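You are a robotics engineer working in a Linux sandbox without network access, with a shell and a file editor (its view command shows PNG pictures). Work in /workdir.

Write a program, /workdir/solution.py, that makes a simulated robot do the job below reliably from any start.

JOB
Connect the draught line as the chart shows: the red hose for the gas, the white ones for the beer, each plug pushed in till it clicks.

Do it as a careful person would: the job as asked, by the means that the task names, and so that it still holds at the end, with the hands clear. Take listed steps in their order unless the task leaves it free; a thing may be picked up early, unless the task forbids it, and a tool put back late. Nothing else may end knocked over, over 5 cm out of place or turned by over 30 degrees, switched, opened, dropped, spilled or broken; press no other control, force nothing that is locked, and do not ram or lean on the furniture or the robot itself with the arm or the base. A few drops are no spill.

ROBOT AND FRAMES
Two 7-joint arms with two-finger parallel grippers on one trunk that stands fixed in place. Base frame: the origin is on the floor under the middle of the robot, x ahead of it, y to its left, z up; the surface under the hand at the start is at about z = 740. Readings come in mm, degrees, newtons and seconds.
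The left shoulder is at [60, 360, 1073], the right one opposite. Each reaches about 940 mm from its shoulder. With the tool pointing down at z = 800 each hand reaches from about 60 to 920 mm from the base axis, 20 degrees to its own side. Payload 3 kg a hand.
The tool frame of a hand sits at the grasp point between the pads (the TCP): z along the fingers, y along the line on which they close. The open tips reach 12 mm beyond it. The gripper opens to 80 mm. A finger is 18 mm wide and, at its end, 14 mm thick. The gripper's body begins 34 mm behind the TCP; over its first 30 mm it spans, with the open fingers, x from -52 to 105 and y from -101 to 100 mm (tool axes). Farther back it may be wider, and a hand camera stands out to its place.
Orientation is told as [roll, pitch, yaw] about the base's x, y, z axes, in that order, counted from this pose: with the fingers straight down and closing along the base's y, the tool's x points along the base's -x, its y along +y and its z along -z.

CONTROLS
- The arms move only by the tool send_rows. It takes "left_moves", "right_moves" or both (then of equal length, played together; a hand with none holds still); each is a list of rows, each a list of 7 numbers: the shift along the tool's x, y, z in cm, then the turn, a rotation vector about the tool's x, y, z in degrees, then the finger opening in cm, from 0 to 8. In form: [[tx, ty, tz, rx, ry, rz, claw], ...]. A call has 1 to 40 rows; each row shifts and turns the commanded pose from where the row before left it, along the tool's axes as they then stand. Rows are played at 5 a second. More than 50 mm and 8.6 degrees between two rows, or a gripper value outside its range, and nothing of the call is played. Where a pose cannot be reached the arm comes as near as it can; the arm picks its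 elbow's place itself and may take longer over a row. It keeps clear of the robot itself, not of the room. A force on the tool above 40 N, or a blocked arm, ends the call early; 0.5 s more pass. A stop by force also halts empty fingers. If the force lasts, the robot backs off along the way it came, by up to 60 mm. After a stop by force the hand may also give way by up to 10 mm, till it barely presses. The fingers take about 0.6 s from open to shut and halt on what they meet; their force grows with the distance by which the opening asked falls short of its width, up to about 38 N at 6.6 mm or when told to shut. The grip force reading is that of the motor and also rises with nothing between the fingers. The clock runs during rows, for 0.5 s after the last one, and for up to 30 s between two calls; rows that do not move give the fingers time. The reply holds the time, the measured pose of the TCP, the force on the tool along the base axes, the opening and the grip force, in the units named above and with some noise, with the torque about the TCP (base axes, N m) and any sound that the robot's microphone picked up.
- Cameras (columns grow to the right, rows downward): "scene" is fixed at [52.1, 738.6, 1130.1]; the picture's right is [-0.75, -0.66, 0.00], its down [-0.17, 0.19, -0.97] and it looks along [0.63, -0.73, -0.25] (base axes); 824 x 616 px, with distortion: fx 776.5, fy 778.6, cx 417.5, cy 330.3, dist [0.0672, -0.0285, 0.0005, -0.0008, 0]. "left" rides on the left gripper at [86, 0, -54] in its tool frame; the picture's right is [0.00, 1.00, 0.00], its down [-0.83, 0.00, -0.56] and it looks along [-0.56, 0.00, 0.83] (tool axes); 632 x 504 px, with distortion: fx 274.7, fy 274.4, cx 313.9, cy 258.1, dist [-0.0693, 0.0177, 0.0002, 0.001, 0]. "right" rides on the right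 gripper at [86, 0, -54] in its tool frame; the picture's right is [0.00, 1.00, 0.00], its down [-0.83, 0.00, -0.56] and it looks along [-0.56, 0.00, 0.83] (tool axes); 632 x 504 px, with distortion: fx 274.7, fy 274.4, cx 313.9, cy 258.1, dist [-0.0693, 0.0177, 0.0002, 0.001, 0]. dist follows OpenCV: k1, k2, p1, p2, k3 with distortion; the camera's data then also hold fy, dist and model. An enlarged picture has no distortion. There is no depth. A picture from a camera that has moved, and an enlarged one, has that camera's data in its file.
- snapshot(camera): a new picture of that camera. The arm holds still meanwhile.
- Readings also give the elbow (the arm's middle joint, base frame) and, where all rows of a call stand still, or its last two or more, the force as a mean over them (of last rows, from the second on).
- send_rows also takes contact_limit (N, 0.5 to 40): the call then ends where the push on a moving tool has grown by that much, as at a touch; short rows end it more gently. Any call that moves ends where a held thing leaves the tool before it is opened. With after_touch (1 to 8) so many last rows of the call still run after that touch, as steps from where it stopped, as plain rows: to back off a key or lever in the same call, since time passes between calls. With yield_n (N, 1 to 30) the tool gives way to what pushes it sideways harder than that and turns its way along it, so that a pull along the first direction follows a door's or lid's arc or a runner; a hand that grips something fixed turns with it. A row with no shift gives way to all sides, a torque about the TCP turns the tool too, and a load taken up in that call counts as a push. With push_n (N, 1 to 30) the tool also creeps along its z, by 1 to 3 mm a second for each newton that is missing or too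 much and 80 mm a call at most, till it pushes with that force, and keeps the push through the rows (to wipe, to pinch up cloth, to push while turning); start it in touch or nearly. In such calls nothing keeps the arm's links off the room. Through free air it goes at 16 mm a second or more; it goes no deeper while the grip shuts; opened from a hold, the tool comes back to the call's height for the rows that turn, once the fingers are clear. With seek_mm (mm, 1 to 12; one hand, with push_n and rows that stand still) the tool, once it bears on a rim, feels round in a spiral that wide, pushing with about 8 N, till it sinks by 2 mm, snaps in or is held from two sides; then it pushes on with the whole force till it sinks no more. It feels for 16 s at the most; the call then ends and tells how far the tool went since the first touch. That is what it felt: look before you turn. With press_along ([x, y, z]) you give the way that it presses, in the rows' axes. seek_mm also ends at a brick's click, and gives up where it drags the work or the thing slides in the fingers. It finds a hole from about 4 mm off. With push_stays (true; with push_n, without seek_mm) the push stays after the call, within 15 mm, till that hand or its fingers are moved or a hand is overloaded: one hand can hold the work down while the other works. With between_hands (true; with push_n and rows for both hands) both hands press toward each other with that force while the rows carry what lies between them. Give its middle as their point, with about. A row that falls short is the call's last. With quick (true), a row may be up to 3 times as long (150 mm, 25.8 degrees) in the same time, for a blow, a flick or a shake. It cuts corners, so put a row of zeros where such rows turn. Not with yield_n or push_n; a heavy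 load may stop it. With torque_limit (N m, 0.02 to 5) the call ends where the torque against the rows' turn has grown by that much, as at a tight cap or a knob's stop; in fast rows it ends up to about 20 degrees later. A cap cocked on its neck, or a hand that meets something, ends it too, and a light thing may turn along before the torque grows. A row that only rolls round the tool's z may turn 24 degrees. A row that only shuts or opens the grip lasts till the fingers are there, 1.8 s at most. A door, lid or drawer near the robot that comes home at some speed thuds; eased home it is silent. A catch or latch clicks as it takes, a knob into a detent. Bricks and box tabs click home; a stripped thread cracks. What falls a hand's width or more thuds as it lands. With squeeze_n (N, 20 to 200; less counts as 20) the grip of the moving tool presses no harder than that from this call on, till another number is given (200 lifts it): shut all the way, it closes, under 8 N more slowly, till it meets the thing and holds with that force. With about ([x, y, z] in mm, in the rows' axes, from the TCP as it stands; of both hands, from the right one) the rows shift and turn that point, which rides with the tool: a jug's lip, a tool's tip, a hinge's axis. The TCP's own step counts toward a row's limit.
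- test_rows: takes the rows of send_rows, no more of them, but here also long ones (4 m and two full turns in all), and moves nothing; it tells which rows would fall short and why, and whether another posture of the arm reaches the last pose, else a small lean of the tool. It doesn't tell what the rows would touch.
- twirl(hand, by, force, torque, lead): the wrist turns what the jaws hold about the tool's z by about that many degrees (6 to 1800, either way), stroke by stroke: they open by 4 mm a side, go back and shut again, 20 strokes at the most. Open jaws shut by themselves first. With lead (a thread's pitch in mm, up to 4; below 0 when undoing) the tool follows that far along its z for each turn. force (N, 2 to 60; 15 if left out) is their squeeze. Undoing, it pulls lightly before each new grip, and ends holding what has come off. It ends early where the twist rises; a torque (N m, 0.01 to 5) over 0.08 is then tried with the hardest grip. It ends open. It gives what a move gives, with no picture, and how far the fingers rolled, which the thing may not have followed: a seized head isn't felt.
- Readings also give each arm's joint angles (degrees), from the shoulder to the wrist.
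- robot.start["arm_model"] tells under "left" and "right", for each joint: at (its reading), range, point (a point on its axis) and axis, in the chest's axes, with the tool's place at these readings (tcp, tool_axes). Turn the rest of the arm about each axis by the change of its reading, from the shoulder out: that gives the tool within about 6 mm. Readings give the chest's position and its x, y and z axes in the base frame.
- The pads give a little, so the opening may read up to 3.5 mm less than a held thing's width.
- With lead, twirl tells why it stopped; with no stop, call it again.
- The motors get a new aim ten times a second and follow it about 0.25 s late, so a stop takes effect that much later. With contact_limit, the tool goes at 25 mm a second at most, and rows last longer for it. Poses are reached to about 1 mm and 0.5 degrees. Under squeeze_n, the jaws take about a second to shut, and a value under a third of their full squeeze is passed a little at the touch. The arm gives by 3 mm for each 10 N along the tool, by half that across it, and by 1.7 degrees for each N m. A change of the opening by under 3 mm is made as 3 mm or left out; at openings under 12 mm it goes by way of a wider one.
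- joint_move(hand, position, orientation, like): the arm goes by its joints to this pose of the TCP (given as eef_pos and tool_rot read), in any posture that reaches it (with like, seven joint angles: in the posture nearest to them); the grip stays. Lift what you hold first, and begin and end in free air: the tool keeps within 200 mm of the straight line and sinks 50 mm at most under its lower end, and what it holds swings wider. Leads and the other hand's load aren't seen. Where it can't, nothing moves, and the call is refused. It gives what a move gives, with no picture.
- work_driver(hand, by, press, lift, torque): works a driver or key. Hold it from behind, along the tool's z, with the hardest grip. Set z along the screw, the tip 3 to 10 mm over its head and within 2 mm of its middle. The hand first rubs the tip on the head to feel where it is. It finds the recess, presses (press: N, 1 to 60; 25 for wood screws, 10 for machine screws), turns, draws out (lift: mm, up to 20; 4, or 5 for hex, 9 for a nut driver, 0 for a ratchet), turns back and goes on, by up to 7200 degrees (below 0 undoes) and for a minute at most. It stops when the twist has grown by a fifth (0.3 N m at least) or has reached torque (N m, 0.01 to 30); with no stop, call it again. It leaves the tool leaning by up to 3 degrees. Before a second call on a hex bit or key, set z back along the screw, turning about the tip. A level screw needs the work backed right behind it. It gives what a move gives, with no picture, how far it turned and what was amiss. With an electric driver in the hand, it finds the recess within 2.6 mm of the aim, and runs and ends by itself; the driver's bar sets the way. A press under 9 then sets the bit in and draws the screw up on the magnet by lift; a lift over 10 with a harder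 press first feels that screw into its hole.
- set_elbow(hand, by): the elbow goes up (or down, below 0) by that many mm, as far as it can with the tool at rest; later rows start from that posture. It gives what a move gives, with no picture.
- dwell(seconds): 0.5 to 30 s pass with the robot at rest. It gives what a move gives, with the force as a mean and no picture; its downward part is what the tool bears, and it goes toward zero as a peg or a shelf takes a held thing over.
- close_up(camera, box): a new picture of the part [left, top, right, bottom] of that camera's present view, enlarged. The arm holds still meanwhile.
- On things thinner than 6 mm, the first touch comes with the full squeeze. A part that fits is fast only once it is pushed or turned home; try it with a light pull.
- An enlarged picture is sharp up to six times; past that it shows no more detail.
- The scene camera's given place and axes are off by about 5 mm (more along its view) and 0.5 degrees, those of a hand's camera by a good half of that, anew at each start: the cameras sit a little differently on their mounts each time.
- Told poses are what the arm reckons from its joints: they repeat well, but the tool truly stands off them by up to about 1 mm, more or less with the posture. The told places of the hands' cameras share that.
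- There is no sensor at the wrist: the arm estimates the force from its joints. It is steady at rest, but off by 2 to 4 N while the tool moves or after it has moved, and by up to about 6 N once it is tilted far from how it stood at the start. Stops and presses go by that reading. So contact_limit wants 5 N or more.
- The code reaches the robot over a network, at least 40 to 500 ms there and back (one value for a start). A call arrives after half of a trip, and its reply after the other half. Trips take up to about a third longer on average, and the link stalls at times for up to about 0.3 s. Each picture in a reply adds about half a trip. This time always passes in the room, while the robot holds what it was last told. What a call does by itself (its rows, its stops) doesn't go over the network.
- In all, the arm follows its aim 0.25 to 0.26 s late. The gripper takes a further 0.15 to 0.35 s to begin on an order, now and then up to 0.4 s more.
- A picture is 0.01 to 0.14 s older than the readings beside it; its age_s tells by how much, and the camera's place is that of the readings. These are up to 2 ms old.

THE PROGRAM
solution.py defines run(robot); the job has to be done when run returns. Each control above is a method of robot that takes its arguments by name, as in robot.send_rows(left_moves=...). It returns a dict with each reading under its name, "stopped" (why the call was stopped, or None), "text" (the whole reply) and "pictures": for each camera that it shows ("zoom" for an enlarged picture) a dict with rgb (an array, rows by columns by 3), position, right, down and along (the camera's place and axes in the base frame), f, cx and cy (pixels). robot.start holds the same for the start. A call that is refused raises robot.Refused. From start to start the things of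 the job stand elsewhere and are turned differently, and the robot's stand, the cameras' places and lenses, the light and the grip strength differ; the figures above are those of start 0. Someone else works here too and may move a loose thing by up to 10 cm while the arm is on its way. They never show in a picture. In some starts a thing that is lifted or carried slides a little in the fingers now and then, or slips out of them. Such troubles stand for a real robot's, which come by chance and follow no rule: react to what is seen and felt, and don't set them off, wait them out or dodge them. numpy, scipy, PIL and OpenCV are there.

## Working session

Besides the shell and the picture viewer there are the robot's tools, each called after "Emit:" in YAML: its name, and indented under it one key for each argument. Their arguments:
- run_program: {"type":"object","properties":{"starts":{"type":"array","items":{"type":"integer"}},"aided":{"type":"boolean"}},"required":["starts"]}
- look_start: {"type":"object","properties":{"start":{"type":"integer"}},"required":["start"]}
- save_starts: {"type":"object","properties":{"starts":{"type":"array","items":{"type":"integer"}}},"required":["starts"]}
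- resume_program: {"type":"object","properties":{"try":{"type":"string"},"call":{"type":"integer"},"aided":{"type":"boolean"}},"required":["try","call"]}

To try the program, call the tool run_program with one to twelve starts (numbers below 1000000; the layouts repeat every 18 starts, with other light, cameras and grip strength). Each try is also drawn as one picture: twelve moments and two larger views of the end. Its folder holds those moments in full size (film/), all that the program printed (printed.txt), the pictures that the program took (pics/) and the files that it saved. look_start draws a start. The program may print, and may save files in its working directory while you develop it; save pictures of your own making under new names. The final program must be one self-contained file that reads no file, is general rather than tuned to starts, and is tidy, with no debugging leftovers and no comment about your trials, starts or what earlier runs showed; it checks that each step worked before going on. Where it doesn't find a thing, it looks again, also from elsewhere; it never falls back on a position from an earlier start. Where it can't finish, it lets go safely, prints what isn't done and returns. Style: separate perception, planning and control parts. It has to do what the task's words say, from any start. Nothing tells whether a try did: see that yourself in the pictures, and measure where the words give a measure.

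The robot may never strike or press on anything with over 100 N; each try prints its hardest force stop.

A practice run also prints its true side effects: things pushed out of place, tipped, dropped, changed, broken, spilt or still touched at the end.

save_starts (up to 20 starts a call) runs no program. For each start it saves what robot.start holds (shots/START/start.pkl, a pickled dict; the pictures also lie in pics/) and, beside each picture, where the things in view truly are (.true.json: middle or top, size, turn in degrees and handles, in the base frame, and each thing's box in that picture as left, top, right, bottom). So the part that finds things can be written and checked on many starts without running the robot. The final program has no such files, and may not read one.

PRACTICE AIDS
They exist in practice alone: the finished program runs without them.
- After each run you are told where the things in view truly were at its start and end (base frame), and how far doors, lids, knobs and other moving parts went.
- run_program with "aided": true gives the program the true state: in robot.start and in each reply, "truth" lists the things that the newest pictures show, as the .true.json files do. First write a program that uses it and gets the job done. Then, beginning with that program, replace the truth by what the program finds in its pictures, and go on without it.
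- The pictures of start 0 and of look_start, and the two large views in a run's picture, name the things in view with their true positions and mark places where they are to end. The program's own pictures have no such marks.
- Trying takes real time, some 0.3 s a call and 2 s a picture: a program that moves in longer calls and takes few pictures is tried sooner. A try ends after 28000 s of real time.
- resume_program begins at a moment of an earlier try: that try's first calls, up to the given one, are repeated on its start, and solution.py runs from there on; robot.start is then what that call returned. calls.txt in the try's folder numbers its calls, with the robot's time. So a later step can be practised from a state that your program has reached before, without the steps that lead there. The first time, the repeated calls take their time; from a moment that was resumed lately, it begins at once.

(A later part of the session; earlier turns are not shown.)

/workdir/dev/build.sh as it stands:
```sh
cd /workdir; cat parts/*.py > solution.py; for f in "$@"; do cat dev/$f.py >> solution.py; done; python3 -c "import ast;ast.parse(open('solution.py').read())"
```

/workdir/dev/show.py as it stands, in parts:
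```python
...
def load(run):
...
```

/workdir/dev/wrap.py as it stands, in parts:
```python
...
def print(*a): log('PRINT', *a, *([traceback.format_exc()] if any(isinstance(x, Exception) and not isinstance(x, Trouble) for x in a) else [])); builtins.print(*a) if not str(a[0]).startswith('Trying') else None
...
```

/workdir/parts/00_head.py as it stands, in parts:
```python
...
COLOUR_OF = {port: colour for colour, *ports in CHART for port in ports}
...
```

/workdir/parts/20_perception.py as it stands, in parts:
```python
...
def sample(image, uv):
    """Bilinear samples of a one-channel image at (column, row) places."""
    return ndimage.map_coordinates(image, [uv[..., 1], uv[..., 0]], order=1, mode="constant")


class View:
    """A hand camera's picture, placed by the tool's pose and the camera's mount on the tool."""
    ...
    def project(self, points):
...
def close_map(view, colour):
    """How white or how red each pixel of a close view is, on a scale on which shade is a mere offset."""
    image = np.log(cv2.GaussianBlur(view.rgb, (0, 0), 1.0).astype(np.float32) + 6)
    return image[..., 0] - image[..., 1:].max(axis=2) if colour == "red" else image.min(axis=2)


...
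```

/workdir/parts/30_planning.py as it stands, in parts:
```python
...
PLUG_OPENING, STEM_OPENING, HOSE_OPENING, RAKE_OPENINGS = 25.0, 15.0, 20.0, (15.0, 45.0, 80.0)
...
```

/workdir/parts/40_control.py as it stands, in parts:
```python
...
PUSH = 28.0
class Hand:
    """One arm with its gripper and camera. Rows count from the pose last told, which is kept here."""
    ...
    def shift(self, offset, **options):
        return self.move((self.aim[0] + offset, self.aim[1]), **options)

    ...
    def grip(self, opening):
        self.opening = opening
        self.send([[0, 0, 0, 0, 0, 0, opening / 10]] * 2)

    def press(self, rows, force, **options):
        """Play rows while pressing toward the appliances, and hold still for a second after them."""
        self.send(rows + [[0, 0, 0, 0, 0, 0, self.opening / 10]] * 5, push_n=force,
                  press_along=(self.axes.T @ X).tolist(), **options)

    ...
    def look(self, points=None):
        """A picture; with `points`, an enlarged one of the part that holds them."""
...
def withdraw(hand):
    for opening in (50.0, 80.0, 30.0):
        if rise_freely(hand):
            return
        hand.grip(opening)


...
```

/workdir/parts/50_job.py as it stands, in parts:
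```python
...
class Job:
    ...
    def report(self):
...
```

Emit:
run_program:
  starts: [114,115,116,117,118,119,122,123,136,137,154,155]

```text
start 114: the program ran to its end; ended at 722 s after 314 calls; force stops 0; side effects: none; picture: runs/044_start114/film.png
truly, at the start (base frame, mm): red hose middle [481.0, 192.0, 744.0]; hose plug middle [532.0, 68.0, 748.0], turned 38.0 degrees; hose plug middle [578.0, 100.0, 748.0], turned 39.0 degrees; white hose middle [477.0, 340.0, 745.0]; hose plug middle [469.0, 219.0, 748.0], turned -92.0 degrees; hose plug middle [534.0, 215.0, 748.0], turned -6.0 degrees; white hose middle [604.0, -114.0, 744.0]; hose plug middle [550.0, -4.0, 748.0], turned 35.0 degrees; hose plug middle [599.0, 24.0, 748.0], turned 37.0 degrees; white hose middle [439.0, -168.0, 744.0]; hose plug middle [383.0, -45.0, 748.0], turned 16.0 degrees; hose plug middle [438.0, -34.0, 748.0], turned 16.0 degrees; stubby bottle middle [597.0, 457.0, 824.0], turned -15.0 degrees; notched divider middle [465.0, 445.0, 780.0], turned 0.0 degrees; stubby bottle middle [597.0, 543.0, 824.0], turned -40.0 degrees; stubby bottle middle [683.0, 457.0, 824.0], turned -65.0 degrees
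truly, at the end (base frame, mm): red hose middle [501.0, 300.0, 770.0]; hose plug middle [629.0, 249.0, 792.0], turned -90.0 degrees; hose plug middle [629.0, 350.0, 792.0], turned -89.0 degrees; white hose middle [520.0, 55.0, 774.0]; hose plug middle [629.0, -76.0, 792.0], turned -107.0 degrees; hose plug middle [629.0, 201.0, 792.0], turned 90.0 degrees; white hose middle [516.0, -88.0, 768.0]; hose plug middle [629.0, 23.0, 792.0], turned 64.0 degrees; hose plug middle [629.0, -220.0, 792.0], turned 86.0 degrees; white hose middle [510.0, -18.0, 769.0]; hose plug middle [629.0, 87.0, 792.0], turned -87.0 degrees; hose plug middle [629.0, -124.0, 792.0], turned -53.0 degrees; notched divider middle [465.0, 445.0, 780.0], turned 0.0 degrees; thumb nut middle [412.0, 530.0, 747.0], turned -90.0 degrees; thumb nut middle [412.0, 585.0, 747.0], turned -90.0 degrees; locking peg middle [467.0, 546.0, 749.0], turned -90.0 degrees
All four lines are connected.
rhIIppIIpIIII presses 0 cpu 133

start 115: the program ran to its end; ended at 686 s after 316 calls; force stops 2, the hardest at 40 N; side effects: none; picture: runs/044_start115/film.png
truly, at the start (base frame, mm): red hose middle [679.0, 256.0, 744.0]; hose plug middle [653.0, 124.0, 748.0], turned 4.0 degrees; hose plug middle [709.0, 125.0, 748.0], turned 4.0 degrees; white hose middle [488.0, 384.0, 744.0]; hose plug middle [513.0, 252.0, 748.0], turned 27.0 degrees; hose plug middle [565.0, 273.0, 748.0], turned 27.0 degrees; white hose middle [598.0, -89.0, 747.0]; hose plug middle [624.0, 42.0, 749.0], turned -157.0 degrees; hose plug middle [667.0, 25.0, 748.0], turned 158.0 degrees; white hose middle [543.0, -95.0, 744.0]; hose plug middle [518.0, 37.0, 748.0], turned 7.0 degrees; hose plug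 middle [561.0, 35.0, 748.0], turned 12.0 degrees; notched divider middle [565.0, 495.0, 780.0], turned 0.0 degrees; stubby bottle middle [697.0, 507.0, 824.0], turned -15.0 degrees; stubby bottle middle [783.0, 507.0, 824.0], turned -65.0 degrees; stubby bottle middle [697.0, 593.0, 824.0], turned -40.0 degrees
truly, at the end (base frame, mm): red hose middle [601.0, 350.0, 770.0]; hose plug middle [729.0, 299.0, 792.0], turned -89.0 degrees; hose plug middle [729.0, 400.0, 792.0], turned -90.0 degrees; white hose middle [619.0, 113.0, 773.0]; hose plug middle [729.0, -26.0, 792.0], turned -155.0 degrees; hose plug middle [729.0, 251.0, 792.0], turned 119.0 degrees; white hose middle [615.0, -48.0, 768.0]; hose plug middle [729.0, 73.0, 792.0], turned -78.0 degrees; hose plug middle [729.0, -170.0, 792.0], turned -89.0 degrees; white hose middle [609.0, 32.0, 768.0]; hose plug middle [728.0, 137.0, 792.0], turned 10.0 degrees; hose plug middle [729.0, -74.0, 792.0], turned -58.0 degrees; notched divider middle [565.0, 495.0, 780.0], turned 0.0 degrees; thumb nut middle [512.0, 580.0, 747.0], turned -90.0 degrees; thumb nut middle [512.0, 635.0, 747.0], turned -90.0 degrees; locking peg middle [567.0, 596.0, 749.0], turned -90.0 degrees
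All four lines are connected.
hIIrhpIIIIpII presses 0 cpu 87

start 116: the program ran to its end; ended at 777 s after 346 calls; force stops 1, the hardest at 43 N; side effects: none; picture: runs/044_start116/film.png
truly, at the start (base frame, mm): red hose middle [601.0, 175.0, 744.0]; hose plug middle [621.0, 43.0, 748.0], turned 24.0 degrees; hose plug middle [673.0, 62.0, 748.0], turned 24.0 degrees; white hose middle [490.0, 173.0, 744.0]; hose plug middle [500.0, 39.0, 748.0], turned 20.0 degrees; hose plug middle [554.0, 54.0, 748.0], turned 20.0 degrees; white hose middle [672.0, -203.0, 744.0]; hose plug middle [655.0, -69.0, 748.0], turned -1.0 degrees; hose plug middle [711.0, -74.0, 748.0], turned -1.0 degrees; white hose middle [577.0, -169.0, 744.0]; hose plug middle [550.0, -37.0, 748.0], turned 4.0 degrees; hose plug middle [606.0, -38.0, 748.0], turned 3.0 degrees; stubby bottle middle [697.0, 357.0, 824.0], turned -15.0 degrees; notched divider middle [565.0, 345.0, 780.0], turned 0.0 degrees; stubby bottle middle [697.0, 443.0, 824.0], turned -40.0 degrees; stubby bottle middle [783.0, 357.0, 824.0], turned -65.0 degrees
truly, at the end (base frame, mm): red hose middle [601.0, 200.0, 769.0]; hose plug middle [729.0, 149.0, 792.0], turned -91.0 degrees; hose plug middle [729.0, 250.0, 792.0], turned -90.0 degrees; white hose middle [619.0, -37.0, 773.0]; hose plug middle [729.0, -176.0, 792.0], turned 97.0 degrees; hose plug middle [729.0, 101.0, 792.0], turned 90.0 degrees; white hose middle [615.0, -198.0, 768.0]; hose plug middle [729.0, -77.0, 792.0], turned -89.0 degrees; hose plug middle [729.0, -320.0, 792.0], turned -22.0 degrees; white hose middle [610.0, -118.0, 768.0]; hose plug middle [729.0, -13.0, 792.0], turned -79.0 degrees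; hose plug middle [729.0, -224.0, 792.0], turned 90.0 degrees; notched divider middle [565.0, 345.0, 780.0], turned 0.0 degrees; locking peg middle [567.0, 446.0, 749.0], turned -90.0 degrees
All four lines are connected.
hIIhrphIIIIpIrI presses 0 cpu 98

start 117: the program ran to its end; ended at 718 s after 327 calls; force stops 0; side effects: none; picture: runs/044_start117/film.png
truly, at the start (base frame, mm): red hose middle [713.0, 257.0, 744.0]; hose plug middle [669.0, 131.0, 748.0], turned -4.0 degrees; hose plug middle [725.0, 124.0, 748.0], turned -4.0 degrees; white hose middle [549.0, 247.0, 744.0]; hose plug middle [563.0, 113.0, 748.0], turned 22.0 degrees; hose plug middle [616.0, 131.0, 748.0], turned 22.0 degrees; white hose middle [760.0, -205.0, 744.0]; hose plug middle [718.0, -98.0, 748.0], turned 41.0 degrees; hose plug middle [763.0, -66.0, 748.0], turned 39.0 degrees; white hose middle [566.0, -158.0, 744.0]; hose plug middle [556.0, -24.0, 748.0], turned -4.0 degrees; hose plug middle [611.0, -32.0, 748.0], turned -4.0 degrees; notched divider middle [615.0, 395.0, 780.0], turned 0.0 degrees; thumb nut middle [562.0, 480.0, 747.0], turned -90.0 degrees; stubby bottle middle [747.0, 407.0, 824.0], turned -15.0 degrees; locking peg middle [617.0, 496.0, 749.0], turned -90.0 degrees
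truly, at the end (base frame, mm): red hose middle [650.0, 249.0, 770.0]; hose plug middle [779.0, 199.0, 792.0], turned -83.0 degrees; hose plug middle [777.0, 300.0, 792.0], turned -89.0 degrees; white hose middle [669.0, 13.0, 773.0]; hose plug middle [779.0, -126.0, 792.0], turned -135.0 degrees; hose plug middle [779.0, 151.0, 792.0], turned 91.0 degrees; white hose middle [669.0, -131.0, 769.0]; hose plug middle [779.0, -27.0, 792.0], turned 86.0 degrees; hose plug middle [779.0, -270.0, 792.0], turned 85.0 degrees; white hose middle [660.0, -68.0, 768.0]; hose plug middle [779.0, 37.0, 792.0], turned -63.0 degrees; hose plug middle [779.0, -174.0, 792.0], turned -54.0 degrees; thumb nut middle [562.0, 480.0, 747.0], turned -90.0 degrees; thumb nut middle [562.0, 535.0, 747.0], turned -90.0 degrees; notched divider middle [615.0, 395.0, 780.0], turned 0.0 degrees
All four lines are connected.
hIIrhIIpIIpIrI presses 0 cpu 75

start 118: the program ran to its end; ended at 904 s after 366 calls; force stops 3, the hardest at 40 N; side effects: none; picture: runs/044_start118/film.png
truly, at the start (base frame, mm): red hose middle [722.0, 279.0, 744.0]; hose plug middle [672.0, 154.0, 748.0], turned -6.0 degrees; hose plug middle [728.0, 145.0, 748.0], turned -6.0 degrees; white hose middle [600.0, 247.0, 744.0]; hose plug middle [542.0, 125.0, 748.0], turned -10.0 degrees; hose plug middle [596.0, 112.0, 748.0], turned -9.0 degrees; white hose middle [685.0, -181.0, 747.0]; hose plug middle [724.0, -52.0, 749.0], turned -40.0 degrees; hose plug middle [766.0, -77.0, 749.0], turned -53.0 degrees; white hose middle [684.0, -136.0, 746.0]; hose plug middle [576.0, -55.0, 749.0], turned -49.0 degrees; hose plug middle [623.0, -16.0, 748.0], turned 49.0 degrees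; stubby bottle middle [747.0, 457.0, 824.0], turned -15.0 degrees; notched divider middle [615.0, 445.0, 780.0], turned 0.0 degrees; stubby bottle middle [833.0, 457.0, 824.0], turned -65.0 degrees; stubby bottle middle [747.0, 543.0, 824.0], turned -40.0 degrees
truly, at the end (base frame, mm): red hose middle [651.0, 301.0, 770.0]; hose plug middle [779.0, 249.0, 792.0], turned -91.0 degrees; hose plug middle [779.0, 350.0, 792.0], turned -89.0 degrees; white hose middle [669.0, 63.0, 775.0]; hose plug middle [779.0, -76.0, 792.0], turned -88.0 degrees; hose plug middle [779.0, 201.0, 792.0], turned -95.0 degrees; white hose middle [663.0, -99.0, 770.0]; hose plug middle [778.0, -220.0, 792.0], turned 179.0 degrees; hose plug middle [778.0, 23.0, 792.0], turned -155.0 degrees; white hose middle [660.0, -18.0, 770.0]; hose plug middle [779.0, 87.0, 792.0], turned -64.0 degrees; hose plug middle [779.0, -124.0, 792.0], turned -97.0 degrees; notched divider middle [615.0, 445.0, 780.0], turned 0.0 degrees; thumb nut middle [562.0, 585.0, 747.0], turned -90.0 degrees
All four lines are connected.
hIIhhhpIIhIIpII presses 0 cpu 145

start 119: the program ran to its end; ended at 989 s after 394 calls; force stops 0; side effects: none; picture: runs/044_start119/film.png
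truly, at the start (base frame, mm): red hose middle [664.0, 126.0, 751.0]; hose plug middle [654.0, -8.0, 748.0], turned 14.0 degrees; hose plug middle [709.0, 0.0, 748.0], turned 21.0 degrees; white hose middle [680.0, 252.0, 744.0]; hose plug middle [575.0, 169.0, 748.0], turned -36.0 degrees; hose plug middle [617.0, 133.0, 748.0], turned -28.0 degrees; white hose middle [684.0, -228.0, 744.0]; hose plug middle [660.0, -99.0, 748.0], turned 3.0 degrees; hose plug middle [707.0, -94.0, 748.0], turned 6.0 degrees; white hose middle [583.0, -285.0, 745.0]; hose plug middle [549.0, -166.0, 751.0], turned -62.0 degrees; hose plug middle [581.0, -153.0, 748.0], turned 168.0 degrees; notched divider middle [615.0, 345.0, 780.0], turned 0.0 degrees; stubby bottle middle [751.0, 366.0, 824.0], turned -17.0 degrees; stubby bottle middle [833.0, 357.0, 824.0], turned -65.0 degrees; thumb nut middle [562.0, 430.0, 747.0], turned -90.0 degrees
truly, at the end (base frame, mm): red hose middle [652.0, 201.0, 771.0]; hose plug middle [779.0, 149.0, 792.0], turned -92.0 degrees; hose plug middle [779.0, 250.0, 792.0], turned -90.0 degrees; white hose middle [659.0, -118.0, 769.0]; hose plug middle [779.0, -224.0, 792.0], turned -171.0 degrees; hose plug middle [779.0, -13.0, 792.0], turned 92.0 degrees; white hose middle [665.0, -198.0, 768.0]; hose plug middle [779.0, -77.0, 792.0], turned -59.0 degrees; hose plug middle [779.0, -320.0, 792.0], turned 56.0 degrees; white hose middle [670.0, -39.0, 778.0]; hose plug middle [779.0, -176.0, 792.0], turned -91.0 degrees; hose plug middle [779.0, 101.0, 792.0], turned -112.0 degrees; thumb nut middle [562.0, 430.0, 747.0], turned -90.0 degrees
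All four lines are connected.
hIIhhIhpIIIphIppI presses 0 cpu 136

start 122: the program ran to its end; ended at 825 s after 341 calls; force stops 0; side effects: none; picture: runs/044_start122/film.png
truly, at the start (base frame, mm): red hose middle [696.0, 418.0, 744.0]; hose plug middle [688.0, 302.0, 748.0], turned 15.0 degrees; hose plug middle [743.0, 306.0, 748.0], turned 5.0 degrees; white hose middle [638.0, 315.0, 748.0]; hose plug middle [563.0, 206.0, 748.0], turned -24.0 degrees; hose plug middle [613.0, 181.0, 748.0], turned -7.0 degrees; white hose middle [706.0, 23.0, 748.0]; hose plug middle [660.0, 148.0, 748.0], turned 27.0 degrees; hose plug middle [715.0, 156.0, 748.0], turned 127.0 degrees; white hose middle [643.0, -144.0, 744.0]; hose plug middle [636.0, -10.0, 748.0], turned -5.0 degrees; hose plug middle [691.0, -19.0, 748.0], turned 12.0 degrees; notched divider middle [615.0, 495.0, 780.0], turned 0.0 degrees
truly, at the end (base frame, mm): red hose middle [664.0, 341.0, 770.0]; hose plug middle [779.0, 299.0, 792.0], turned -40.0 degrees; hose plug middle [779.0, 400.0, 792.0], turned -90.0 degrees; white hose middle [669.0, 111.0, 775.0]; hose plug middle [779.0, -26.0, 792.0], turned -120.0 degrees; hose plug middle [779.0, 251.0, 792.0], turned 91.0 degrees; white hose middle [659.0, 33.0, 770.0]; hose plug middle [779.0, 137.0, 792.0], turned -88.0 degrees; hose plug middle [779.0, -74.0, 792.0], turned -87.0 degrees; white hose middle [665.0, -48.0, 768.0]; hose plug middle [779.0, 73.0, 792.0], turned -80.0 degrees; hose plug middle [779.0, -170.0, 792.0], turned -64.0 degrees; notched divider middle [615.0, 495.0, 780.0], turned 0.0 degrees; thumb nut middle [562.0, 580.0, 747.0], turned -90.0 degrees
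All four lines are connected.
hrhIhhIIIpIIII presses 0 cpu 118

start 123: the program ran to its end; ended at 846 s after 358 calls; force stops 0; side effects: none; picture: runs/044_start123/film.png
truly, at the start (base frame, mm): red hose middle [647.0, 281.0, 744.0]; hose plug middle [660.0, 148.0, 748.0], turned 20.0 degrees; hose plug middle [713.0, 164.0, 748.0], turned 21.0 degrees; white hose middle [596.0, 352.0, 747.0]; hose plug middle [553.0, 231.0, 748.0], turned 171.0 degrees; hose plug middle [609.0, 225.0, 748.0], turned -14.0 degrees; white hose middle [729.0, -200.0, 744.0]; hose plug middle [702.0, -66.0, 748.0], turned 8.0 degrees; hose plug middle [763.0, -72.0, 748.0], turned 3.0 degrees; white hose middle [615.0, -176.0, 744.0]; hose plug middle [564.0, -52.0, 748.0], turned 14.0 degrees; hose plug middle [620.0, -42.0, 748.0], turned 14.0 degrees; notched divider middle [615.0, 445.0, 780.0], turned 0.0 degrees; stubby bottle middle [747.0, 457.0, 824.0], turned -15.0 degrees; thumb nut middle [562.0, 530.0, 747.0], turned -90.0 degrees; locking peg middle [617.0, 546.0, 749.0], turned -90.0 degrees
truly, at the end (base frame, mm): red hose middle [651.0, 302.0, 771.0]; hose plug middle [779.0, 249.0, 792.0], turned -90.0 degrees; hose plug middle [779.0, 350.0, 792.0], turned -90.0 degrees; white hose middle [668.0, 63.0, 776.0]; hose plug middle [779.0, -76.0, 792.0], turned -87.0 degrees; hose plug middle [779.0, 201.0, 792.0], turned -104.0 degrees; white hose middle [665.0, -98.0, 768.0]; hose plug middle [779.0, 23.0, 792.0], turned -70.0 degrees; hose plug middle [779.0, -220.0, 792.0], turned -90.0 degrees; white hose middle [660.0, -18.0, 769.0]; hose plug middle [779.0, 87.0, 792.0], turned -107.0 degrees; hose plug middle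 [779.0, -124.0, 792.0], turned -90.0 degrees; thumb nut middle [562.0, 530.0, 747.0], turned -90.0 degrees; notched divider middle [615.0, 445.0, 780.0], turned 0.0 degrees; thumb nut middle [562.0, 585.0, 747.0], turned -90.0 degrees
All four lines are connected.
hhrIpIhIIpIIpII presses 0 cpu 127

start 136: the program ran to its end; ended at 782 s after 307 calls; force stops 1, the hardest at 40 N; side effects: none; picture: runs/044_start136/film.png
truly, at the start (base frame, mm): red hose middle [722.0, 279.0, 744.0]; hose plug middle [672.0, 154.0, 748.0], turned -6.0 degrees; hose plug middle [728.0, 145.0, 748.0], turned -6.0 degrees; white hose middle [600.0, 247.0, 744.0]; hose plug middle [542.0, 125.0, 748.0], turned -10.0 degrees; hose plug middle [596.0, 112.0, 748.0], turned -9.0 degrees; white hose middle [685.0, -181.0, 747.0]; hose plug middle [724.0, -52.0, 749.0], turned -40.0 degrees; hose plug middle [766.0, -77.0, 749.0], turned -53.0 degrees; white hose middle [684.0, -136.0, 746.0]; hose plug middle [576.0, -55.0, 749.0], turned -49.0 degrees; hose plug middle [623.0, -16.0, 748.0], turned 49.0 degrees; notched divider middle [615.0, 445.0, 780.0], turned 0.0 degrees; stubby bottle middle [747.0, 457.0, 824.0], turned -15.0 degrees; thumb nut middle [562.0, 530.0, 747.0], turned -90.0 degrees; locking peg middle [617.0, 546.0, 749.0], turned -90.0 degrees
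truly, at the end (base frame, mm): red hose middle [651.0, 301.0, 769.0]; hose plug middle [779.0, 249.0, 792.0], turned -97.0 degrees; hose plug middle [779.0, 350.0, 792.0], turned -90.0 degrees; white hose middle [668.0, 63.0, 776.0]; hose plug middle [779.0, -76.0, 792.0], turned -69.0 degrees; hose plug middle [779.0, 201.0, 792.0], turned -109.0 degrees; white hose middle [665.0, -99.0, 771.0]; hose plug middle [779.0, -220.0, 792.0], turned 172.0 degrees; hose plug middle [779.0, 23.0, 792.0], turned 132.0 degrees; white hose middle [659.0, -17.0, 770.0]; hose plug middle [778.0, 87.0, 792.0], turned 79.0 degrees; hose plug middle [779.0, -124.0, 792.0], turned 90.0 degrees; thumb nut middle [562.0, 530.0, 747.0], turned -90.0 degrees; notched divider middle [615.0, 445.0, 780.0], turned 0.0 degrees; thumb nut middle [562.0, 585.0, 747.0], turned -90.0 degrees
All four lines are connected.
hIIhpIIIIpII presses 0 cpu 98

start 137: the program ran to its end; ended at 999 s after 403 calls; force stops 0; side effects: none; picture: runs/044_start137/film.png
truly, at the start (base frame, mm): red hose middle [664.0, 126.0, 751.0]; hose plug middle [654.0, -8.0, 748.0], turned 14.0 degrees; hose plug middle [709.0, 0.0, 748.0], turned 21.0 degrees; white hose middle [680.0, 252.0, 744.0]; hose plug middle [575.0, 169.0, 748.0], turned -36.0 degrees; hose plug middle [617.0, 133.0, 748.0], turned -28.0 degrees; white hose middle [684.0, -228.0, 744.0]; hose plug middle [660.0, -99.0, 748.0], turned 3.0 degrees; hose plug middle [707.0, -94.0, 748.0], turned 6.0 degrees; white hose middle [583.0, -285.0, 745.0]; hose plug middle [549.0, -166.0, 751.0], turned -62.0 degrees; hose plug middle [581.0, -153.0, 748.0], turned 168.0 degrees; notched divider middle [615.0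, 345.0, 780.0], turned 0.0 degrees; thumb nut middle [562.0, 430.0, 747.0], turned -90.0 degrees; stubby bottle middle [751.0, 366.0, 824.0], turned -17.0 degrees; locking peg middle [617.0, 446.0, 749.0], turned -90.0 degrees
truly, at the end (base frame, mm): red hose middle [651.0, 200.0, 772.0]; hose plug middle [779.0, 149.0, 792.0], turned -91.0 degrees; hose plug middle [779.0, 250.0, 792.0], turned -90.0 degrees; white hose middle [659.0, -118.0, 769.0]; hose plug middle [779.0, -224.0, 792.0], turned 110.0 degrees; hose plug middle [779.0, -13.0, 792.0], turned 93.0 degrees; white hose middle [665.0, -198.0, 769.0]; hose plug middle [779.0, -77.0, 792.0], turned -63.0 degrees; hose plug middle [779.0, -320.0, 792.0], turned 80.0 degrees; white hose middle [670.0, -39.0, 778.0]; hose plug middle [779.0, -176.0, 792.0], turned -90.0 degrees; hose plug middle [779.0, 101.0, 792.0], turned 165.0 degrees; thumb nut middle [562.0, 485.0, 747.0], turned -90.0 degrees; thumb nut middle [562.0, 430.0, 747.0], turned -90.0 degrees
All four lines are connected.
hIIphIpIpIIpphIppI presses 0 cpu 140

start 154: the program ran to its end; ended at 719 s after 308 calls; force stops 1, the hardest at 40 N; side effects: none; picture: runs/044_start154/film.png
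truly, at the start (base frame, mm): red hose middle [722.0, 279.0, 744.0]; hose plug middle [672.0, 154.0, 748.0], turned -6.0 degrees; hose plug middle [728.0, 145.0, 748.0], turned -6.0 degrees; white hose middle [600.0, 247.0, 744.0]; hose plug middle [542.0, 125.0, 748.0], turned -10.0 degrees; hose plug middle [596.0, 112.0, 748.0], turned -9.0 degrees; white hose middle [685.0, -181.0, 747.0]; hose plug middle [724.0, -52.0, 749.0], turned -40.0 degrees; hose plug middle [766.0, -77.0, 749.0], turned -53.0 degrees; white hose middle [684.0, -136.0, 746.0]; hose plug middle [576.0, -55.0, 749.0], turned -49.0 degrees; hose plug middle [623.0, -16.0, 748.0], turned 49.0 degrees; notched divider middle [615.0, 445.0, 780.0], turned 0.0 degrees; thumb nut middle [562.0, 530.0, 747.0], turned -90.0 degrees
truly, at the end (base frame, mm): red hose middle [651.0, 301.0, 771.0]; hose plug middle [779.0, 249.0, 792.0], turned -90.0 degrees; hose plug middle [779.0, 350.0, 792.0], turned -90.0 degrees; white hose middle [669.0, 62.0, 772.0]; hose plug middle [779.0, -76.0, 792.0], turned -81.0 degrees; hose plug middle [779.0, 201.0, 792.0], turned 128.0 degrees; white hose middle [665.0, -100.0, 770.0]; hose plug middle [779.0, -220.0, 792.0], turned 174.0 degrees; hose plug middle [779.0, 23.0, 792.0], turned -179.0 degrees; white hose middle [659.0, -18.0, 771.0]; hose plug middle [779.0, 87.0, 792.0], turned -79.0 degrees; hose plug middle [779.0, -124.0, 792.0], turned -89.0 degrees; thumb nut middle [562.0, 530.0, 747.0], turned -90.0 degrees; notched divider middle [615.0, 445.0, 780.0], turned 0.0 degrees; thumb nut middle [562.0, 585.0, 747.0], turned -90.0 degrees
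All four lines are connected.
hIIhpIIIpIII presses 0 cpu 90

start 155: the program ran to its end; ended at 996 s after 400 calls; force stops 2, the hardest at 40 N; side effects: none; picture: runs/044_start155/film.png
truly, at the start (base frame, mm): red hose middle [664.0, 126.0, 751.0]; hose plug middle [654.0, -8.0, 748.0], turned 14.0 degrees; hose plug middle [709.0, 0.0, 748.0], turned 21.0 degrees; white hose middle [680.0, 252.0, 744.0]; hose plug middle [575.0, 169.0, 748.0], turned -36.0 degrees; hose plug middle [617.0, 133.0, 748.0], turned -28.0 degrees; white hose middle [684.0, -228.0, 744.0]; hose plug middle [660.0, -99.0, 748.0], turned 3.0 degrees; hose plug middle [707.0, -94.0, 748.0], turned 6.0 degrees; white hose middle [583.0, -285.0, 745.0]; hose plug middle [549.0, -166.0, 751.0], turned -62.0 degrees; hose plug middle [581.0, -153.0, 748.0], turned 168.0 degrees; notched divider middle [615.0, 345.0, 780.0], turned 0.0 degrees; stubby bottle middle [751.0, 366.0, 824.0], turned -17.0 degrees; thumb nut middle [562.0, 430.0, 747.0], turned -90.0 degrees; locking peg middle [617.0, 446.0, 749.0], turned -90.0 degrees
truly, at the end (base frame, mm): red hose middle [651.0, 202.0, 772.0]; hose plug middle [779.0, 149.0, 791.0], turned -92.0 degrees; hose plug middle [779.0, 250.0, 792.0], turned -90.0 degrees; white hose middle [659.0, -118.0, 769.0]; hose plug middle [779.0, -224.0, 792.0], turned 113.0 degrees; hose plug middle [779.0, -13.0, 792.0], turned 93.0 degrees; white hose middle [664.0, -198.0, 768.0]; hose plug middle [778.0, -77.0, 791.0], turned -3.0 degrees; hose plug middle [779.0, -320.0, 792.0], turned -67.0 degrees; white hose middle [670.0, -38.0, 778.0]; hose plug middle [779.0, -176.0, 792.0], turned -95.0 degrees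; hose plug middle [779.0, 101.0, 792.0], turned -104.0 degrees; thumb nut middle [562.0, 485.0, 747.0], turned -90.0 degrees; thumb nut middle [562.0, 430.0, 747.0], turned -90.0 degrees
All four lines are connected.
hIIhhIIpI!II!IphIpI presses 0 cpu 142
```

```bash
cd /workdir && grep -n -A26 "MOVE insert red left CO2" runs/044_start117/log.txt | cut -c1-330; echo; grep -n -A22 "MOVE insert red left KEG GAS" runs/044_start117/log.txt | cut -c1-330; ls runs/044_start117
```

```text
40:MOVE insert red left CO2 OUT link 21 [700.7 205.4  20.5] cost 7.71 0.00 [712.6 295.4   0. ]
41-   103.8 l [700.5 205.3 990.4] [0.2, 0.0, 20.3] F [1.6, -1.3, 3.2] w 80.0 J [13, 23, 0, 98, 0, 58, 34]
42-   106.3 l [701.3 205.4 880. ] [-0.1, -0.1, 20.3] F [2.3, -1.0, 1.7] w 25.0 J [13, 32, 0, 101, 0, 45, 34]
43-   FIT [705.6 206.9 748.3] 22.7 pitch 0.0 from [707.5 207.8 748.3] 20.5 q 1.00
44-   107.5 l [701.2 205.3 880. ] [-0.1, -0.1, 20.4] F [2.1, -1.2, 1.8] w 25.0 J [13, 32, 0, 101, 0, 45, 34]
45-   109.0 l [700.2 204.4 810.8] [-0.1, -25.1, 22.5] F [1.1, 1.4, 0.1] w 25.0 J [34, 38, -21, 114, -20, 10, 61]
46-   FIT [705.5 206.8 748.7] 22.8 pitch -3.5 from [705.6 206.9 748.3] 22.7 q 1.00
47-   TEST 22 True
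48-   111.2 l [700.6 205.2 806.4] [0.3, -21.6, 22.7] F [1.4, 0.1, 1.3] w 25.0 J [29, 38, -16, 113, -17, 13, 57]
49-   113.8 l [700.8 204.6 756.6] [0.2, -21.6, 22.7] F [0.5, 0.3, 0.6] w 25.0 J [29, 45, -16, 110, -17, 9, 59]
50-   115.3 l [700.8 204.5 756.6] [0.2, -21.7, 22.7] F [0.9, 0.4, 0.9] w 16.0 J [29, 45, -16, 110, -17, 9, 59]
51-   118.5 l [700.7 205.2 815.9] [-0.2, -25.0, 20.7] F [2.1, 1.0, 0.5] w 16.0 J [33, 37, -20, 115, -19, 9, 58]
52-   124.2 l [712.6 294.7 815.8] [30.2, -22.0, -12.0] F [0.8, -0.5, -0.7] w 16.0 J [42, 43, -37, 113, -35, 13, 45]
53-   125.9 l [735.1 295.5 800.2] [30.2, -22.1, -12.1] F [0.4, 0.7, 0.3] w 16.0 J [39, 47, -34, 108, -33, 14, 43]
54-   127.2 l [752.1 295.3 800.3] [30.2, -22.0, -12.1] F [-0.4, -1.7, 0.3] w 16.0 J [36, 48, -32, 104, -32, 15, 41]
55-   131.9 l [768.1 296.  799.2] [30.8, -21.2, -11.8] F [0.2, 2.3, -2.5] w 16.0 J [34, 50, -30, 100, -30, 19, 39] the left tool went since the first touch: [7.0, 0.0, 0.0] stopped in row 5 (left hand): it sank and bears again, or is held from two sides; the commanded pose is now the measured one
56-   134.4 l [771.  296.3 798.4] [30.8, -20.9, -11.7] F [4.5, 0.1, -1.9] w 16.0 J [33, 50, -30, 99, -30, 19, 39] heard: snap stopped in row 10 (left hand): the force on the tool changed by as much as was asked; the commanded pose now lies on the row's line, as far along as the tool got
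57-   135.9 l [771.1 296.2 798.5] [30.9, -20.7, -11.6] F [-7.4, 0.5, 1.6] w 16.0 J [33, 51, -29, 98, -30, 20, 38]
58-   138.2 l [771.1 296.3 798.4] [30.9, -20.8, -11.7] F [0.2, -0.2, 0.2] w 24.8 J [33, 50, -30, 99, -30, 19, 38]
59-   139.6 l [753.2 274.5 839.4] [30.9, -21.0, -11.7] F [0.4, 2.1, -1.3] w 24.8 J [38, 44, -31, 104, -31, 22, 39]
60-   146.3 l [752.8 274.6 990.5] [30.9, -21.0, -11.8] F [1.0, 0.8, -0.3] w 80.0 J [39, 27, -31, 105, -31, 35, 30]
61-   148.3 l [ 650.6   10.9 1097. ] [0.2, 8.0, 0.1] F [2.0, -0.4, 1.1] w 80.0 J [29, 30, 0, 70, 3, 86, 29]
62-SCENE ('CO2 OUT',) [('r', ['CO2 OUT'], 450, 53, True, []), ('w', [], 430, 52, True, []), ('w', [], 432, 107, True, []), ('w', [], 434, 27, True, [0, 0])] strays 0
63-MOVE insert red left KEG GAS link 21 [708.   58.9 -39.5] cost 1.02 0.00 [712.6 198.7   0. ]
64-   153.3 l [708.2  58.9 989.9] [0.0, -0.1, -39.6] F [1.6, 0.8, 2.0] w 80.0 J [24, 33, 0, 81, 0, 64, -14]
65-   155.0 l [707.9  58.8 879.9] [0.0, 0.0, -39.5] F [0.4, -0.7, 2.1] w 24.4 J [24, 41, 0, 85, 0, 52, -14]
66-   FIT [713.8  53.3 748.3] -40.0 pitch 0.0 from [714.4  53.  748.3] -39.5 q 1.00

63:MOVE insert red left KEG GAS link 21 [708.   58.9 -39.5] cost 1.02 0.00 [712.6 198.7   0. ]
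64-   153.3 l [708.2  58.9 989.9] [0.0, -0.1, -39.6] F [1.6, 0.8, 2.0] w 80.0 J [24, 33, 0, 81, 0, 64, -14]
65-   155.0 l [707.9  58.8 879.9] [0.0, 0.0, -39.5] F [0.4, -0.7, 2.1] w 24.4 J [24, 41, 0, 85, 0, 52, -14]
66-   FIT [713.8  53.3 748.3] -40.0 pitch 0.0 from [714.4  53.  748.3] -39.5 q 1.00
67-   156.5 l [644.4 -17.9 880.1] [0.2, 0.0, -39.5] F [0.8, 0.2, 2.7] w 24.4 J [31, 38, 1, 91, -1, 50, -5]
68-   157.9 l [707.7  58.3 879.7] [-0.2, 0.1, -39.6] F [2.4, -0.5, 1.1] w 24.4 J [24, 41, 1, 85, 0, 52, -14]
69-   159.5 l [709.9  57.2 811.2] [-0.2, -25.0, -40.0] F [2.9, 2.5, 0.8] w 24.4 J [15, 44, 10, 104, 5, 8, -24]
70-   FIT [713.4  54.  749.4] -40.0 pitch -3.2 from [713.8  53.3 748.3] -40.0 q 1.00
71-   TEST 22 True
72-   161.9 l [709.8  58.  806.9] [-0.2, -22.3, -39.9] F [2.6, 1.2, 1.2] w 24.4 J [17, 44, 8, 102, 5, 12, -22]
73-   164.5 l [709.5  58.  756.4] [-0.2, -22.3, -40.0] F [1.2, 1.8, 2.1] w 24.4 J [17, 51, 8, 99, 4, 8, -23]
74-   165.9 l [709.4  58.  756.5] [-0.2, -22.3, -40.0] F [1.3, 2.0, 2.0] w 16.0 J [17, 51, 8, 99, 4, 8, -23]
75-   169.2 l [708.   58.6 815.4] [0.3, -25.1, -39.7] F [2.4, 0.7, 1.0] w 16.0 J [15, 43, 9, 105, 5, 8, -22]
76-   176.5 l [712.9 199.2 815.9] [-0.1, -25.1, 0.0] F [1.5, 1.7, 0.8] w 16.0 J [31, 39, -15, 114, 16, 3, 5]
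77-   178.2 l [734.6 198.8 800.7] [-0.1, -25.1, -0.1] F [1.7, 2.4, 0.6] w 16.0 J [29, 43, -14, 108, 16, 4, 5]
78-   179.5 l [752.7 199.2 800.8] [-0.1, -25.2, 0.0] F [1.2, 1.1, 1.0] w 16.0 J [28, 45, -14, 104, 15, 6, 5]
79-   184.3 l [772.1 198.5 799.5] [0.2, -23.8, 0.2] F [1.8, 2.3, 2.1] w 16.0 J [28, 48, -15, 99, 15, 11, 6] the left tool went since the first touch: [11.5, -0.2, 0.2] heard: snap stopped in row 5 (left hand): it sank and bears again, or is held from two sides; the commanded pose is now the measured one
80-   186.1 l [772.1 198.5 799.6] [0.2, -23.7, 0.2] F [0.6, 2.2, 2.3] w 16.0 J [28, 48, -15, 99, 15, 11, 6] stopped in row 4 (left hand): the force on the tool changed by as much as was asked; the commanded pose now lies on the row's line, as far along as the tool got
81-   187.5 l [772.  198.8 798.6] [0.2, -23.6, 0.2] F [1.5, 2.1, 1.2] w 24.8 J [28, 48, -14, 99, 15, 11, 6]
82-   188.9 l [752.7 198.2 844.4] [0.2, -23.7, 0.2] F [0.7, 1.6, 0.1] w 24.8 J [30, 40, -17, 106, 14, 12, 6]
83-   195.3 l [753.4 199.1 989.5] [0.2, -23.6, 0.1] F [1.5, 0.9, 2.3] w 80.0 J [35, 25, -23, 106, 7, 27, 10]
84-   197.7 l [ 650.4   11.1 1097.3] [0.2, 7.9, 0.1] F [1.5, 0.3, 1.8] w 80.0 J [29, 30, 0, 70, 3, 86, 29]
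85-SCENE ('CO2 OUT', 'KEG GAS') [('r', ['CO2 OUT', 'KEG GAS'], 443, 48, True, []), ('w', [], 434, 53, True, []), ('w', [], 432, 108, True, []), ('w', [], 434, 37, True, [0, 0])] strays 0
calls.txt
film
film.png
log.txt
pics
printed.txt
rec.pkl
solution.py
```

```bash
cd /workdir && grep -n -A22 "MOVE insert red left CO2" runs/044_start116/log.txt | cut -c1-330 | tail -12;  grep -n -A22 "MOVE insert red left CO2" runs/043_start105/log.txt | cut -c1-330 | tail -12
```

```text
51-   109.1 l [636.2 163.1 816.1] [-0.1, -25.1, 28.0] F [1.5, -1.3, -0.1] w 15.8 J [43, 33, -25, 122, -30, 12, 81]
52-   114.4 l [662.1 246.  815.9] [30.5, -22.0, -12.3] F [1.2, 0.4, -0.2] w 15.8 J [45, 36, -33, 119, -50, 18, 61]
53-   116.1 l [683.8 246.9 798.4] [30.5, -21.9, -12.3] F [1.5, -0.4, 0.4] w 15.8 J [42, 41, -31, 114, -48, 17, 59]
54-   117.4 l [701.3 246.4 798.8] [30.5, -21.9, -12.3] F [1.0, -0.3, -0.3] w 15.8 J [40, 42, -29, 111, -46, 19, 56]
55-   123.3 l [715.2 245.9 799.5] [30.8, -21.3, -12.4] F [0.6, 0.4, -1.3] w 15.8 J [38, 43, -27, 108, -44, 21, 54] the left tool went since the first touch: [6.8, -0.1, 0.3] stopped in row 5 (left hand): it sank and bears again, or is held from two sides; the commanded pose is now the measured one
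56-   125.8 l [715.3 245.7 799.5] [31.1, -21.1, -12.1] F [-3.6, 1.7, 2.0] w 15.8 J [38, 44, -27, 108, -44, 21, 53] stopped in row 9 (left hand): the force on the tool changed by as much as was asked; the commanded pose now lies on the row's line, as far along as the tool got
57-   127.8 l [716.3 246.  799.5] [30.4, -21.5, -12.3] F [-26.5, 1.3, 7.0] w 15.8 J [37, 44, -27, 108, -44, 20, 53]
58-   130.2 l [720.7 246.1 798.4] [30.3, -22.3, -12.5] F [-28.0, 1.8, 8.5] w 15.8 J [37, 44, -28, 107, -44, 19, 54] heard: snap
59-   131.7 l [720.8 246.3 798. ] [30.4, -22.1, -12.3] F [-3.0, 1.2, 1.2] w 15.8 J [37, 44, -27, 107, -44, 20, 54] stops so far: 1, the hardest at 43 N stopped in row 4 (left hand): the force on the tool passed its limit at 43 N (the readings are from after the stop); the commanded pose is now the measured one
60-   133.5 l [720.8 246.3 798. ] [30.3, -22.0, -12.4] F [1.1, 0.2, -0.1] w 24.9 J [37, 44, -27, 107, -44, 20, 54] stops so far: 1, the hardest at 43 N
61-   135.7 l [700.5 225.1 836.8] [30.3, -22.0, -12.4] F [1.4, 0.1, -0.5] w 24.9 J [41, 37, -28, 112, -44, 23, 54] stops so far: 1, the hardest at 43 N
62-   142.5 l [700.8 224.8 989.1] [30.3, -22.0, -12.4] F [1.2, -0.1, -0.5] w 79.4 J [41, 19, -26, 113, -40, 37, 41] stops so far: 1, the hardest at 43 N
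256-   791.4 l [689.4 242.4 756. ] [-0.2, -24.8, 28.2] F [1.3, -0.5, 0.7] w 16.0 J [33, 45, -23, 115, -20, 4, 67] stops so far: 2, the hardest at 40 N
257-   794.8 l [687.9 241.6 816.1] [-0.2, -24.8, 28.2] F [0.5, 0.7, -1.3] w 16.0 J [33, 36, -23, 118, -21, 9, 65] stops so far: 2, the hardest at 40 N
258-   800.9 l [712.1 344.7 816.3] [30.3, -22.0, -12.4] F [-1.3, -0.9, -0.1] w 16.0 J [35, 42, -35, 114, -44, 10, 48] stops so far: 2, the hardest at 40 N
259-   802.8 l [734.6 344.1 799.4] [30.3, -22.0, -12.4] F [0.1, 1.1, 0.6] w 16.0 J [32, 46, -32, 109, -42, 11, 46] stops so far: 2, the hardest at 40 N
260-   804.3 l [751.3 344.7 799.1] [30.3, -22.0, -12.4] F [-0.5, 0.8, -0.3] w 16.0 J [29, 47, -30, 105, -40, 12, 44] stops so far: 2, the hardest at 40 N
261-   808.6 l [766.9 345.3 799. ] [30.5, -21.2, -11.9] F [-0.9, 1.6, -1.6] w 16.0 J [27, 48, -27, 101, -38, 16, 41] the left tool went since the first touch: [7.4, -0.1, 0.2] stops so far: 2, the hardest at 40 N stopped in row 5 (left hand): it sank and bears again, or is held from two sides; the commanded pose is now the measu
262-   811.4 l [770.  345.5 798.7] [30.6, -21.1, -11.9] F [8.2, 1.3, -2.3] w 16.0 J [26, 48, -27, 100, -38, 16, 40] heard: snap stops so far: 2, the hardest at 40 N stopped in row 10 (left hand): the force on the tool changed by as much as was asked; the commanded pose now lies on the row's line, as far along as the tool got
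263-   813.0 l [770.  345.4 798.8] [30.6, -20.9, -11.8] F [-6.9, 0.7, 1.0] w 16.0 J [26, 49, -27, 100, -38, 17, 40] stops so far: 2, the hardest at 40 N
264-   815.4 l [770.  345.4 798.7] [30.6, -21.0, -11.8] F [0.3, 0.9, -0.2] w 25.0 J [26, 49, -27, 100, -38, 16, 40] stops so far: 2, the hardest at 40 N
265-   817.0 l [752.  323.4 839.5] [30.6, -21.0, -11.9] F [0.5, 1.1, 0.0] w 25.0 J [30, 41, -28, 106, -39, 19, 41] stops so far: 2, the hardest at 40 N
266-   823.9 l [750.9 324.1 990.1] [30.6, -21.0, -11.9] F [-0.5, -0.9, -1.4] w 79.5 J [30, 24, -26, 108, -36, 33, 29] stops so far: 2, the hardest at 40 N
267-   826.0 l [ 652.6   63.7 1091.7] [0.2, 8.0, -0.1] F [2.8, 1.3, 0.8] w 79.5 J [26, 25, -1, 79, 3, 82, 24] stops so far: 2, the hardest at 40 N
```

```bash
cd /workdir && export OMP_NUM_THREADS=1 && cat > dev/t33.py <<'E'
# rear edge of seated plugs over the surveys
__name__='x';exec(open('/workdir/dev/show.py').read())
def rear(o,port):
    s=o['scene'].sockets[port];V=[View(*t,o['raw']['mount']) for t in o['tiles']];v=V[int(s[1]>np.mean([p[1] for p in o['scene'].sockets.values()]))]
    xs=np.arange(-34,6,.25);P=s+np.stack(np.broadcast_arrays(xs[:,None],np.array([-6.8,-6.3,6.3,6.8])[None],0.0),-1)
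    im=close_map(v,COLOUR_OF[port]);p=sample(im,v.project(P)).mean(1)
    g=ndimage.gaussian_filter1d(p,3,order=1);k=g[:70].argmax();return xs[k]
for run in sys.argv[1:]:
    st,O=load('runs/'+run);print(run)
    for port in COLOUR_OF: print('%-11s'%port,' '.join('%5.1f'%rear(o,port) if port in o['scene'].taken else '     ' for o in O))
E
python3 dev/t33.py 044_start117 044_start116 043_start105 044_start118
```

```text
044_start117
CO2 OUT                 -28.5 -30.5 -32.0 -31.5 -32.0 -31.5 -31.0 -31.5 -31.5 -30.0 -31.5 -29.8 -30.8
KEG GAS                       -27.8 -29.2 -29.0 -29.8 -29.0 -28.5 -29.2 -29.5 -27.8 -29.2 -28.0 -28.2
KEG BEER                                                                                        -27.2
FILTER IN                                                                           -28.8 -28.0 -28.5
FILTER OUT                                                        -27.8 -27.5 -28.0 -28.5 -27.8 -28.5
COOLER IN                                                               -29.5 -28.0 -29.2 -28.5 -28.5
COOLER OUT                                      -30.0 -29.2 -28.8 -29.0 -29.2 -28.0 -29.5 -28.2 -28.2
TAP IN                                                -27.8 -27.8 -27.5 -27.8 -27.2 -28.2 -27.0 -27.8
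044_start116
CO2 OUT                 -29.2 -29.8 -29.5 -30.0 -30.8 -29.0 -30.5 -30.5 -31.0 -29.8 -29.8 -31.2 -30.5 -28.5
KEG GAS                       -29.5 -29.8 -30.0 -30.2 -30.5 -30.0 -30.0 -30.8 -29.8 -29.2 -30.5 -29.5 -29.5
KEG BEER                                                                                              -30.0
FILTER IN                                                                                 -28.8 -27.8 -28.0
FILTER OUT                                                              -28.5 -28.8 -28.2 -28.2 -27.2 -28.0
COOLER IN                                                                     -29.8 -28.8 -30.2 -29.5 -30.2
COOLER OUT                                                        -29.5 -30.0 -29.8 -28.8 -30.0 -29.0 -30.0
TAP IN                                                      -27.2 -27.8 -28.0 -28.2 -28.0 -28.0 -27.2 -27.8
043_start105
CO2 OUT                                                                             -30.0 -30.2 -30.2 -31.2 -30.8 -30.2 -28.2 -28.2 -30.5 -28.0 -30.8 -28.0 -30.8 -30.5 -30.2
KEG GAS                                                                                   -29.0 -28.8 -29.5 -28.5 -27.8 -30.0 -28.8 -29.0 -28.0 -29.0 -28.2 -28.5 -28.8 -29.0
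KEG BEER                                                                                                    -29.5 -29.8 -27.8 -27.5 -30.0 -27.8 -30.8 -27.0 -27.8 -28.2 -29.0
FILTER IN                                                                                                               -29.2 -29.0 -29.2 -28.5 -28.8 -29.0 -28.5 -29.2 -27.5
FILTER OUT                                                                                                                                                        -28.8 -28.0
COOLER IN                                                                                                                                                               -29.2
COOLER OUT                          -29.2 -29.8 -29.8 -30.0 -29.8 -29.8 -29.5 -30.0 -30.0 -29.8 -29.8 -30.2 -30.0 -29.5 -29.8 -29.8 -29.5 -29.8 -30.0 -29.8 -29.8 -29.8 -29.8
TAP IN                                    -28.5 -28.2 -28.2 -28.2 -28.8 -28.0 -28.8 -28.8 -28.5 -28.2 -29.0 -28.5 -28.2 -28.5 -28.5 -28.5 -28.5 -28.2 -28.8 -28.2 -28.5 -27.8
044_start118
CO2 OUT                 -28.8 -26.8 -29.0 -28.5 -27.0 -29.0 -28.8 -28.8 -28.0 -28.2 -28.5 -27.5 -27.8 -28.2
KEG GAS                       -26.8 -28.0 -28.0 -27.2 -28.2 -28.2 -28.2 -28.0 -27.5 -28.5 -27.5 -28.2 -27.8
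KEG BEER                                                                                        -28.2 -28.0
FILTER IN                                                                                             -28.2
FILTER OUT                                                                    -27.8 -28.2 -28.0 -28.0 -27.8
COOLER IN                                                                           -29.0 -28.8 -29.0 -28.0
COOLER OUT                                                        -30.5 -30.5 -30.0 -30.5 -30.5 -30.5 -30.2
TAP IN                                                      -29.5 -29.0 -29.2 -28.8 -29.0 -29.0 -29.0 -28.8
```

```bash
cd /workdir && grep -E "^ *[0-9]+ +13[1-9]\." runs/044_start117/calls.txt | cut -c1-150; cat > dev/e15.py <<'E'

def run(robot):
    st = dict(robot.start); st['pictures'] = {s: robot.snapshot(camera=s)['pictures'][s] for s in ('left', 'right')}
    robot.start = st
    hand = Hand(robot, 'left'); hand.opening = 0.0
    print(hand.position)
    if FIRM: hand.press([], PUSH)
    else: hand.shift(4 * X, step=1.0, contact_limit=15)
    print(hand.position, hand.report.split('left_force')[1][:30])
    hand.grip(PLUG_OPENING)
    hand.shift(-50 * hand.axes[:, 2], step=15)
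    withdraw(hand); hand.look()
FIRM = False
E
sh dev/build.sh e15
```

```text
66 131.9 s send_rows
67 134.4 s send_rows
68 135.9 s send_rows
69 138.2 s send_rows
70 139.6 s send_rows
```

Emit:
resume_program:
  try: "044_start117"
  call: 67

```text
start 117: the program ran to its end; ended at 147 s after 7 calls; force stops 0; side effects: none; picture: runs/045_start117/film.png
truly, at the start (base frame, mm): red hose middle [713.0, 257.0, 744.0]; hose plug middle [669.0, 131.0, 748.0], turned -4.0 degrees; hose plug middle [725.0, 124.0, 748.0], turned -4.0 degrees; white hose middle [549.0, 247.0, 744.0]; hose plug middle [563.0, 113.0, 748.0], turned 22.0 degrees; hose plug middle [616.0, 131.0, 748.0], turned 22.0 degrees; white hose middle [760.0, -205.0, 744.0]; hose plug middle [718.0, -98.0, 748.0], turned 41.0 degrees; hose plug middle [763.0, -66.0, 748.0], turned 39.0 degrees; white hose middle [566.0, -158.0, 744.0]; hose plug middle [556.0, -24.0, 748.0], turned -4.0 degrees; hose plug middle [611.0, -32.0, 748.0], turned -4.0 degrees; notched divider middle [615.0, 395.0, 780.0], turned 0.0 degrees; thumb nut middle [562.0, 480.0, 747.0], turned -90.0 degrees; stubby bottle middle [747.0, 407.0, 824.0], turned -15.0 degrees; locking peg middle [617.0, 496.0, 749.0], turned -90.0 degrees
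truly, at the end (base frame, mm): red hose middle [633.0, 207.0, 768.0]; hose plug middle [714.0, 52.0, 749.0], turned -111.0 degrees; hose plug middle [777.0, 300.0, 792.0], turned -88.0 degrees; white hose middle [546.0, 277.0, 744.0]; hose plug middle [591.0, 158.0, 748.0], turned 54.0 degrees; hose plug middle [612.0, 159.0, 748.0], turned 22.0 degrees; white hose middle [760.0, -205.0, 744.0]; hose plug middle [718.0, -98.0, 748.0], turned 41.0 degrees; hose plug middle [763.0, -66.0, 748.0], turned 39.0 degrees; white hose middle [566.0, -158.0, 744.0]; hose plug middle [556.0, -24.0, 748.0], turned -4.0 degrees; hose plug middle [611.0, -32.0, 748.0], turned -4.0 degrees; stubby bottle middle [747.0, 407.0, 824.0], turned -15.0 degrees; stubby bottle middle [833.0, 407.0, 824.0], turned -65.0 degrees; notched divider middle [615.0, 395.0, 780.0], turned 0.0 degrees; stubby bottle middle [747.0, 493.0, 824.0], turned -40.0 degrees
[771.  296.4 798.2]
[771.1 296.3 798.3] : [-7.7, 0.4, 1.6]
left_ft_tor
```

```bash
cd /workdir && sed -i 's/^FIRM = False/FIRM = True/' dev/e15.py && sh dev/build.sh e15
```

```text
(no output)
```

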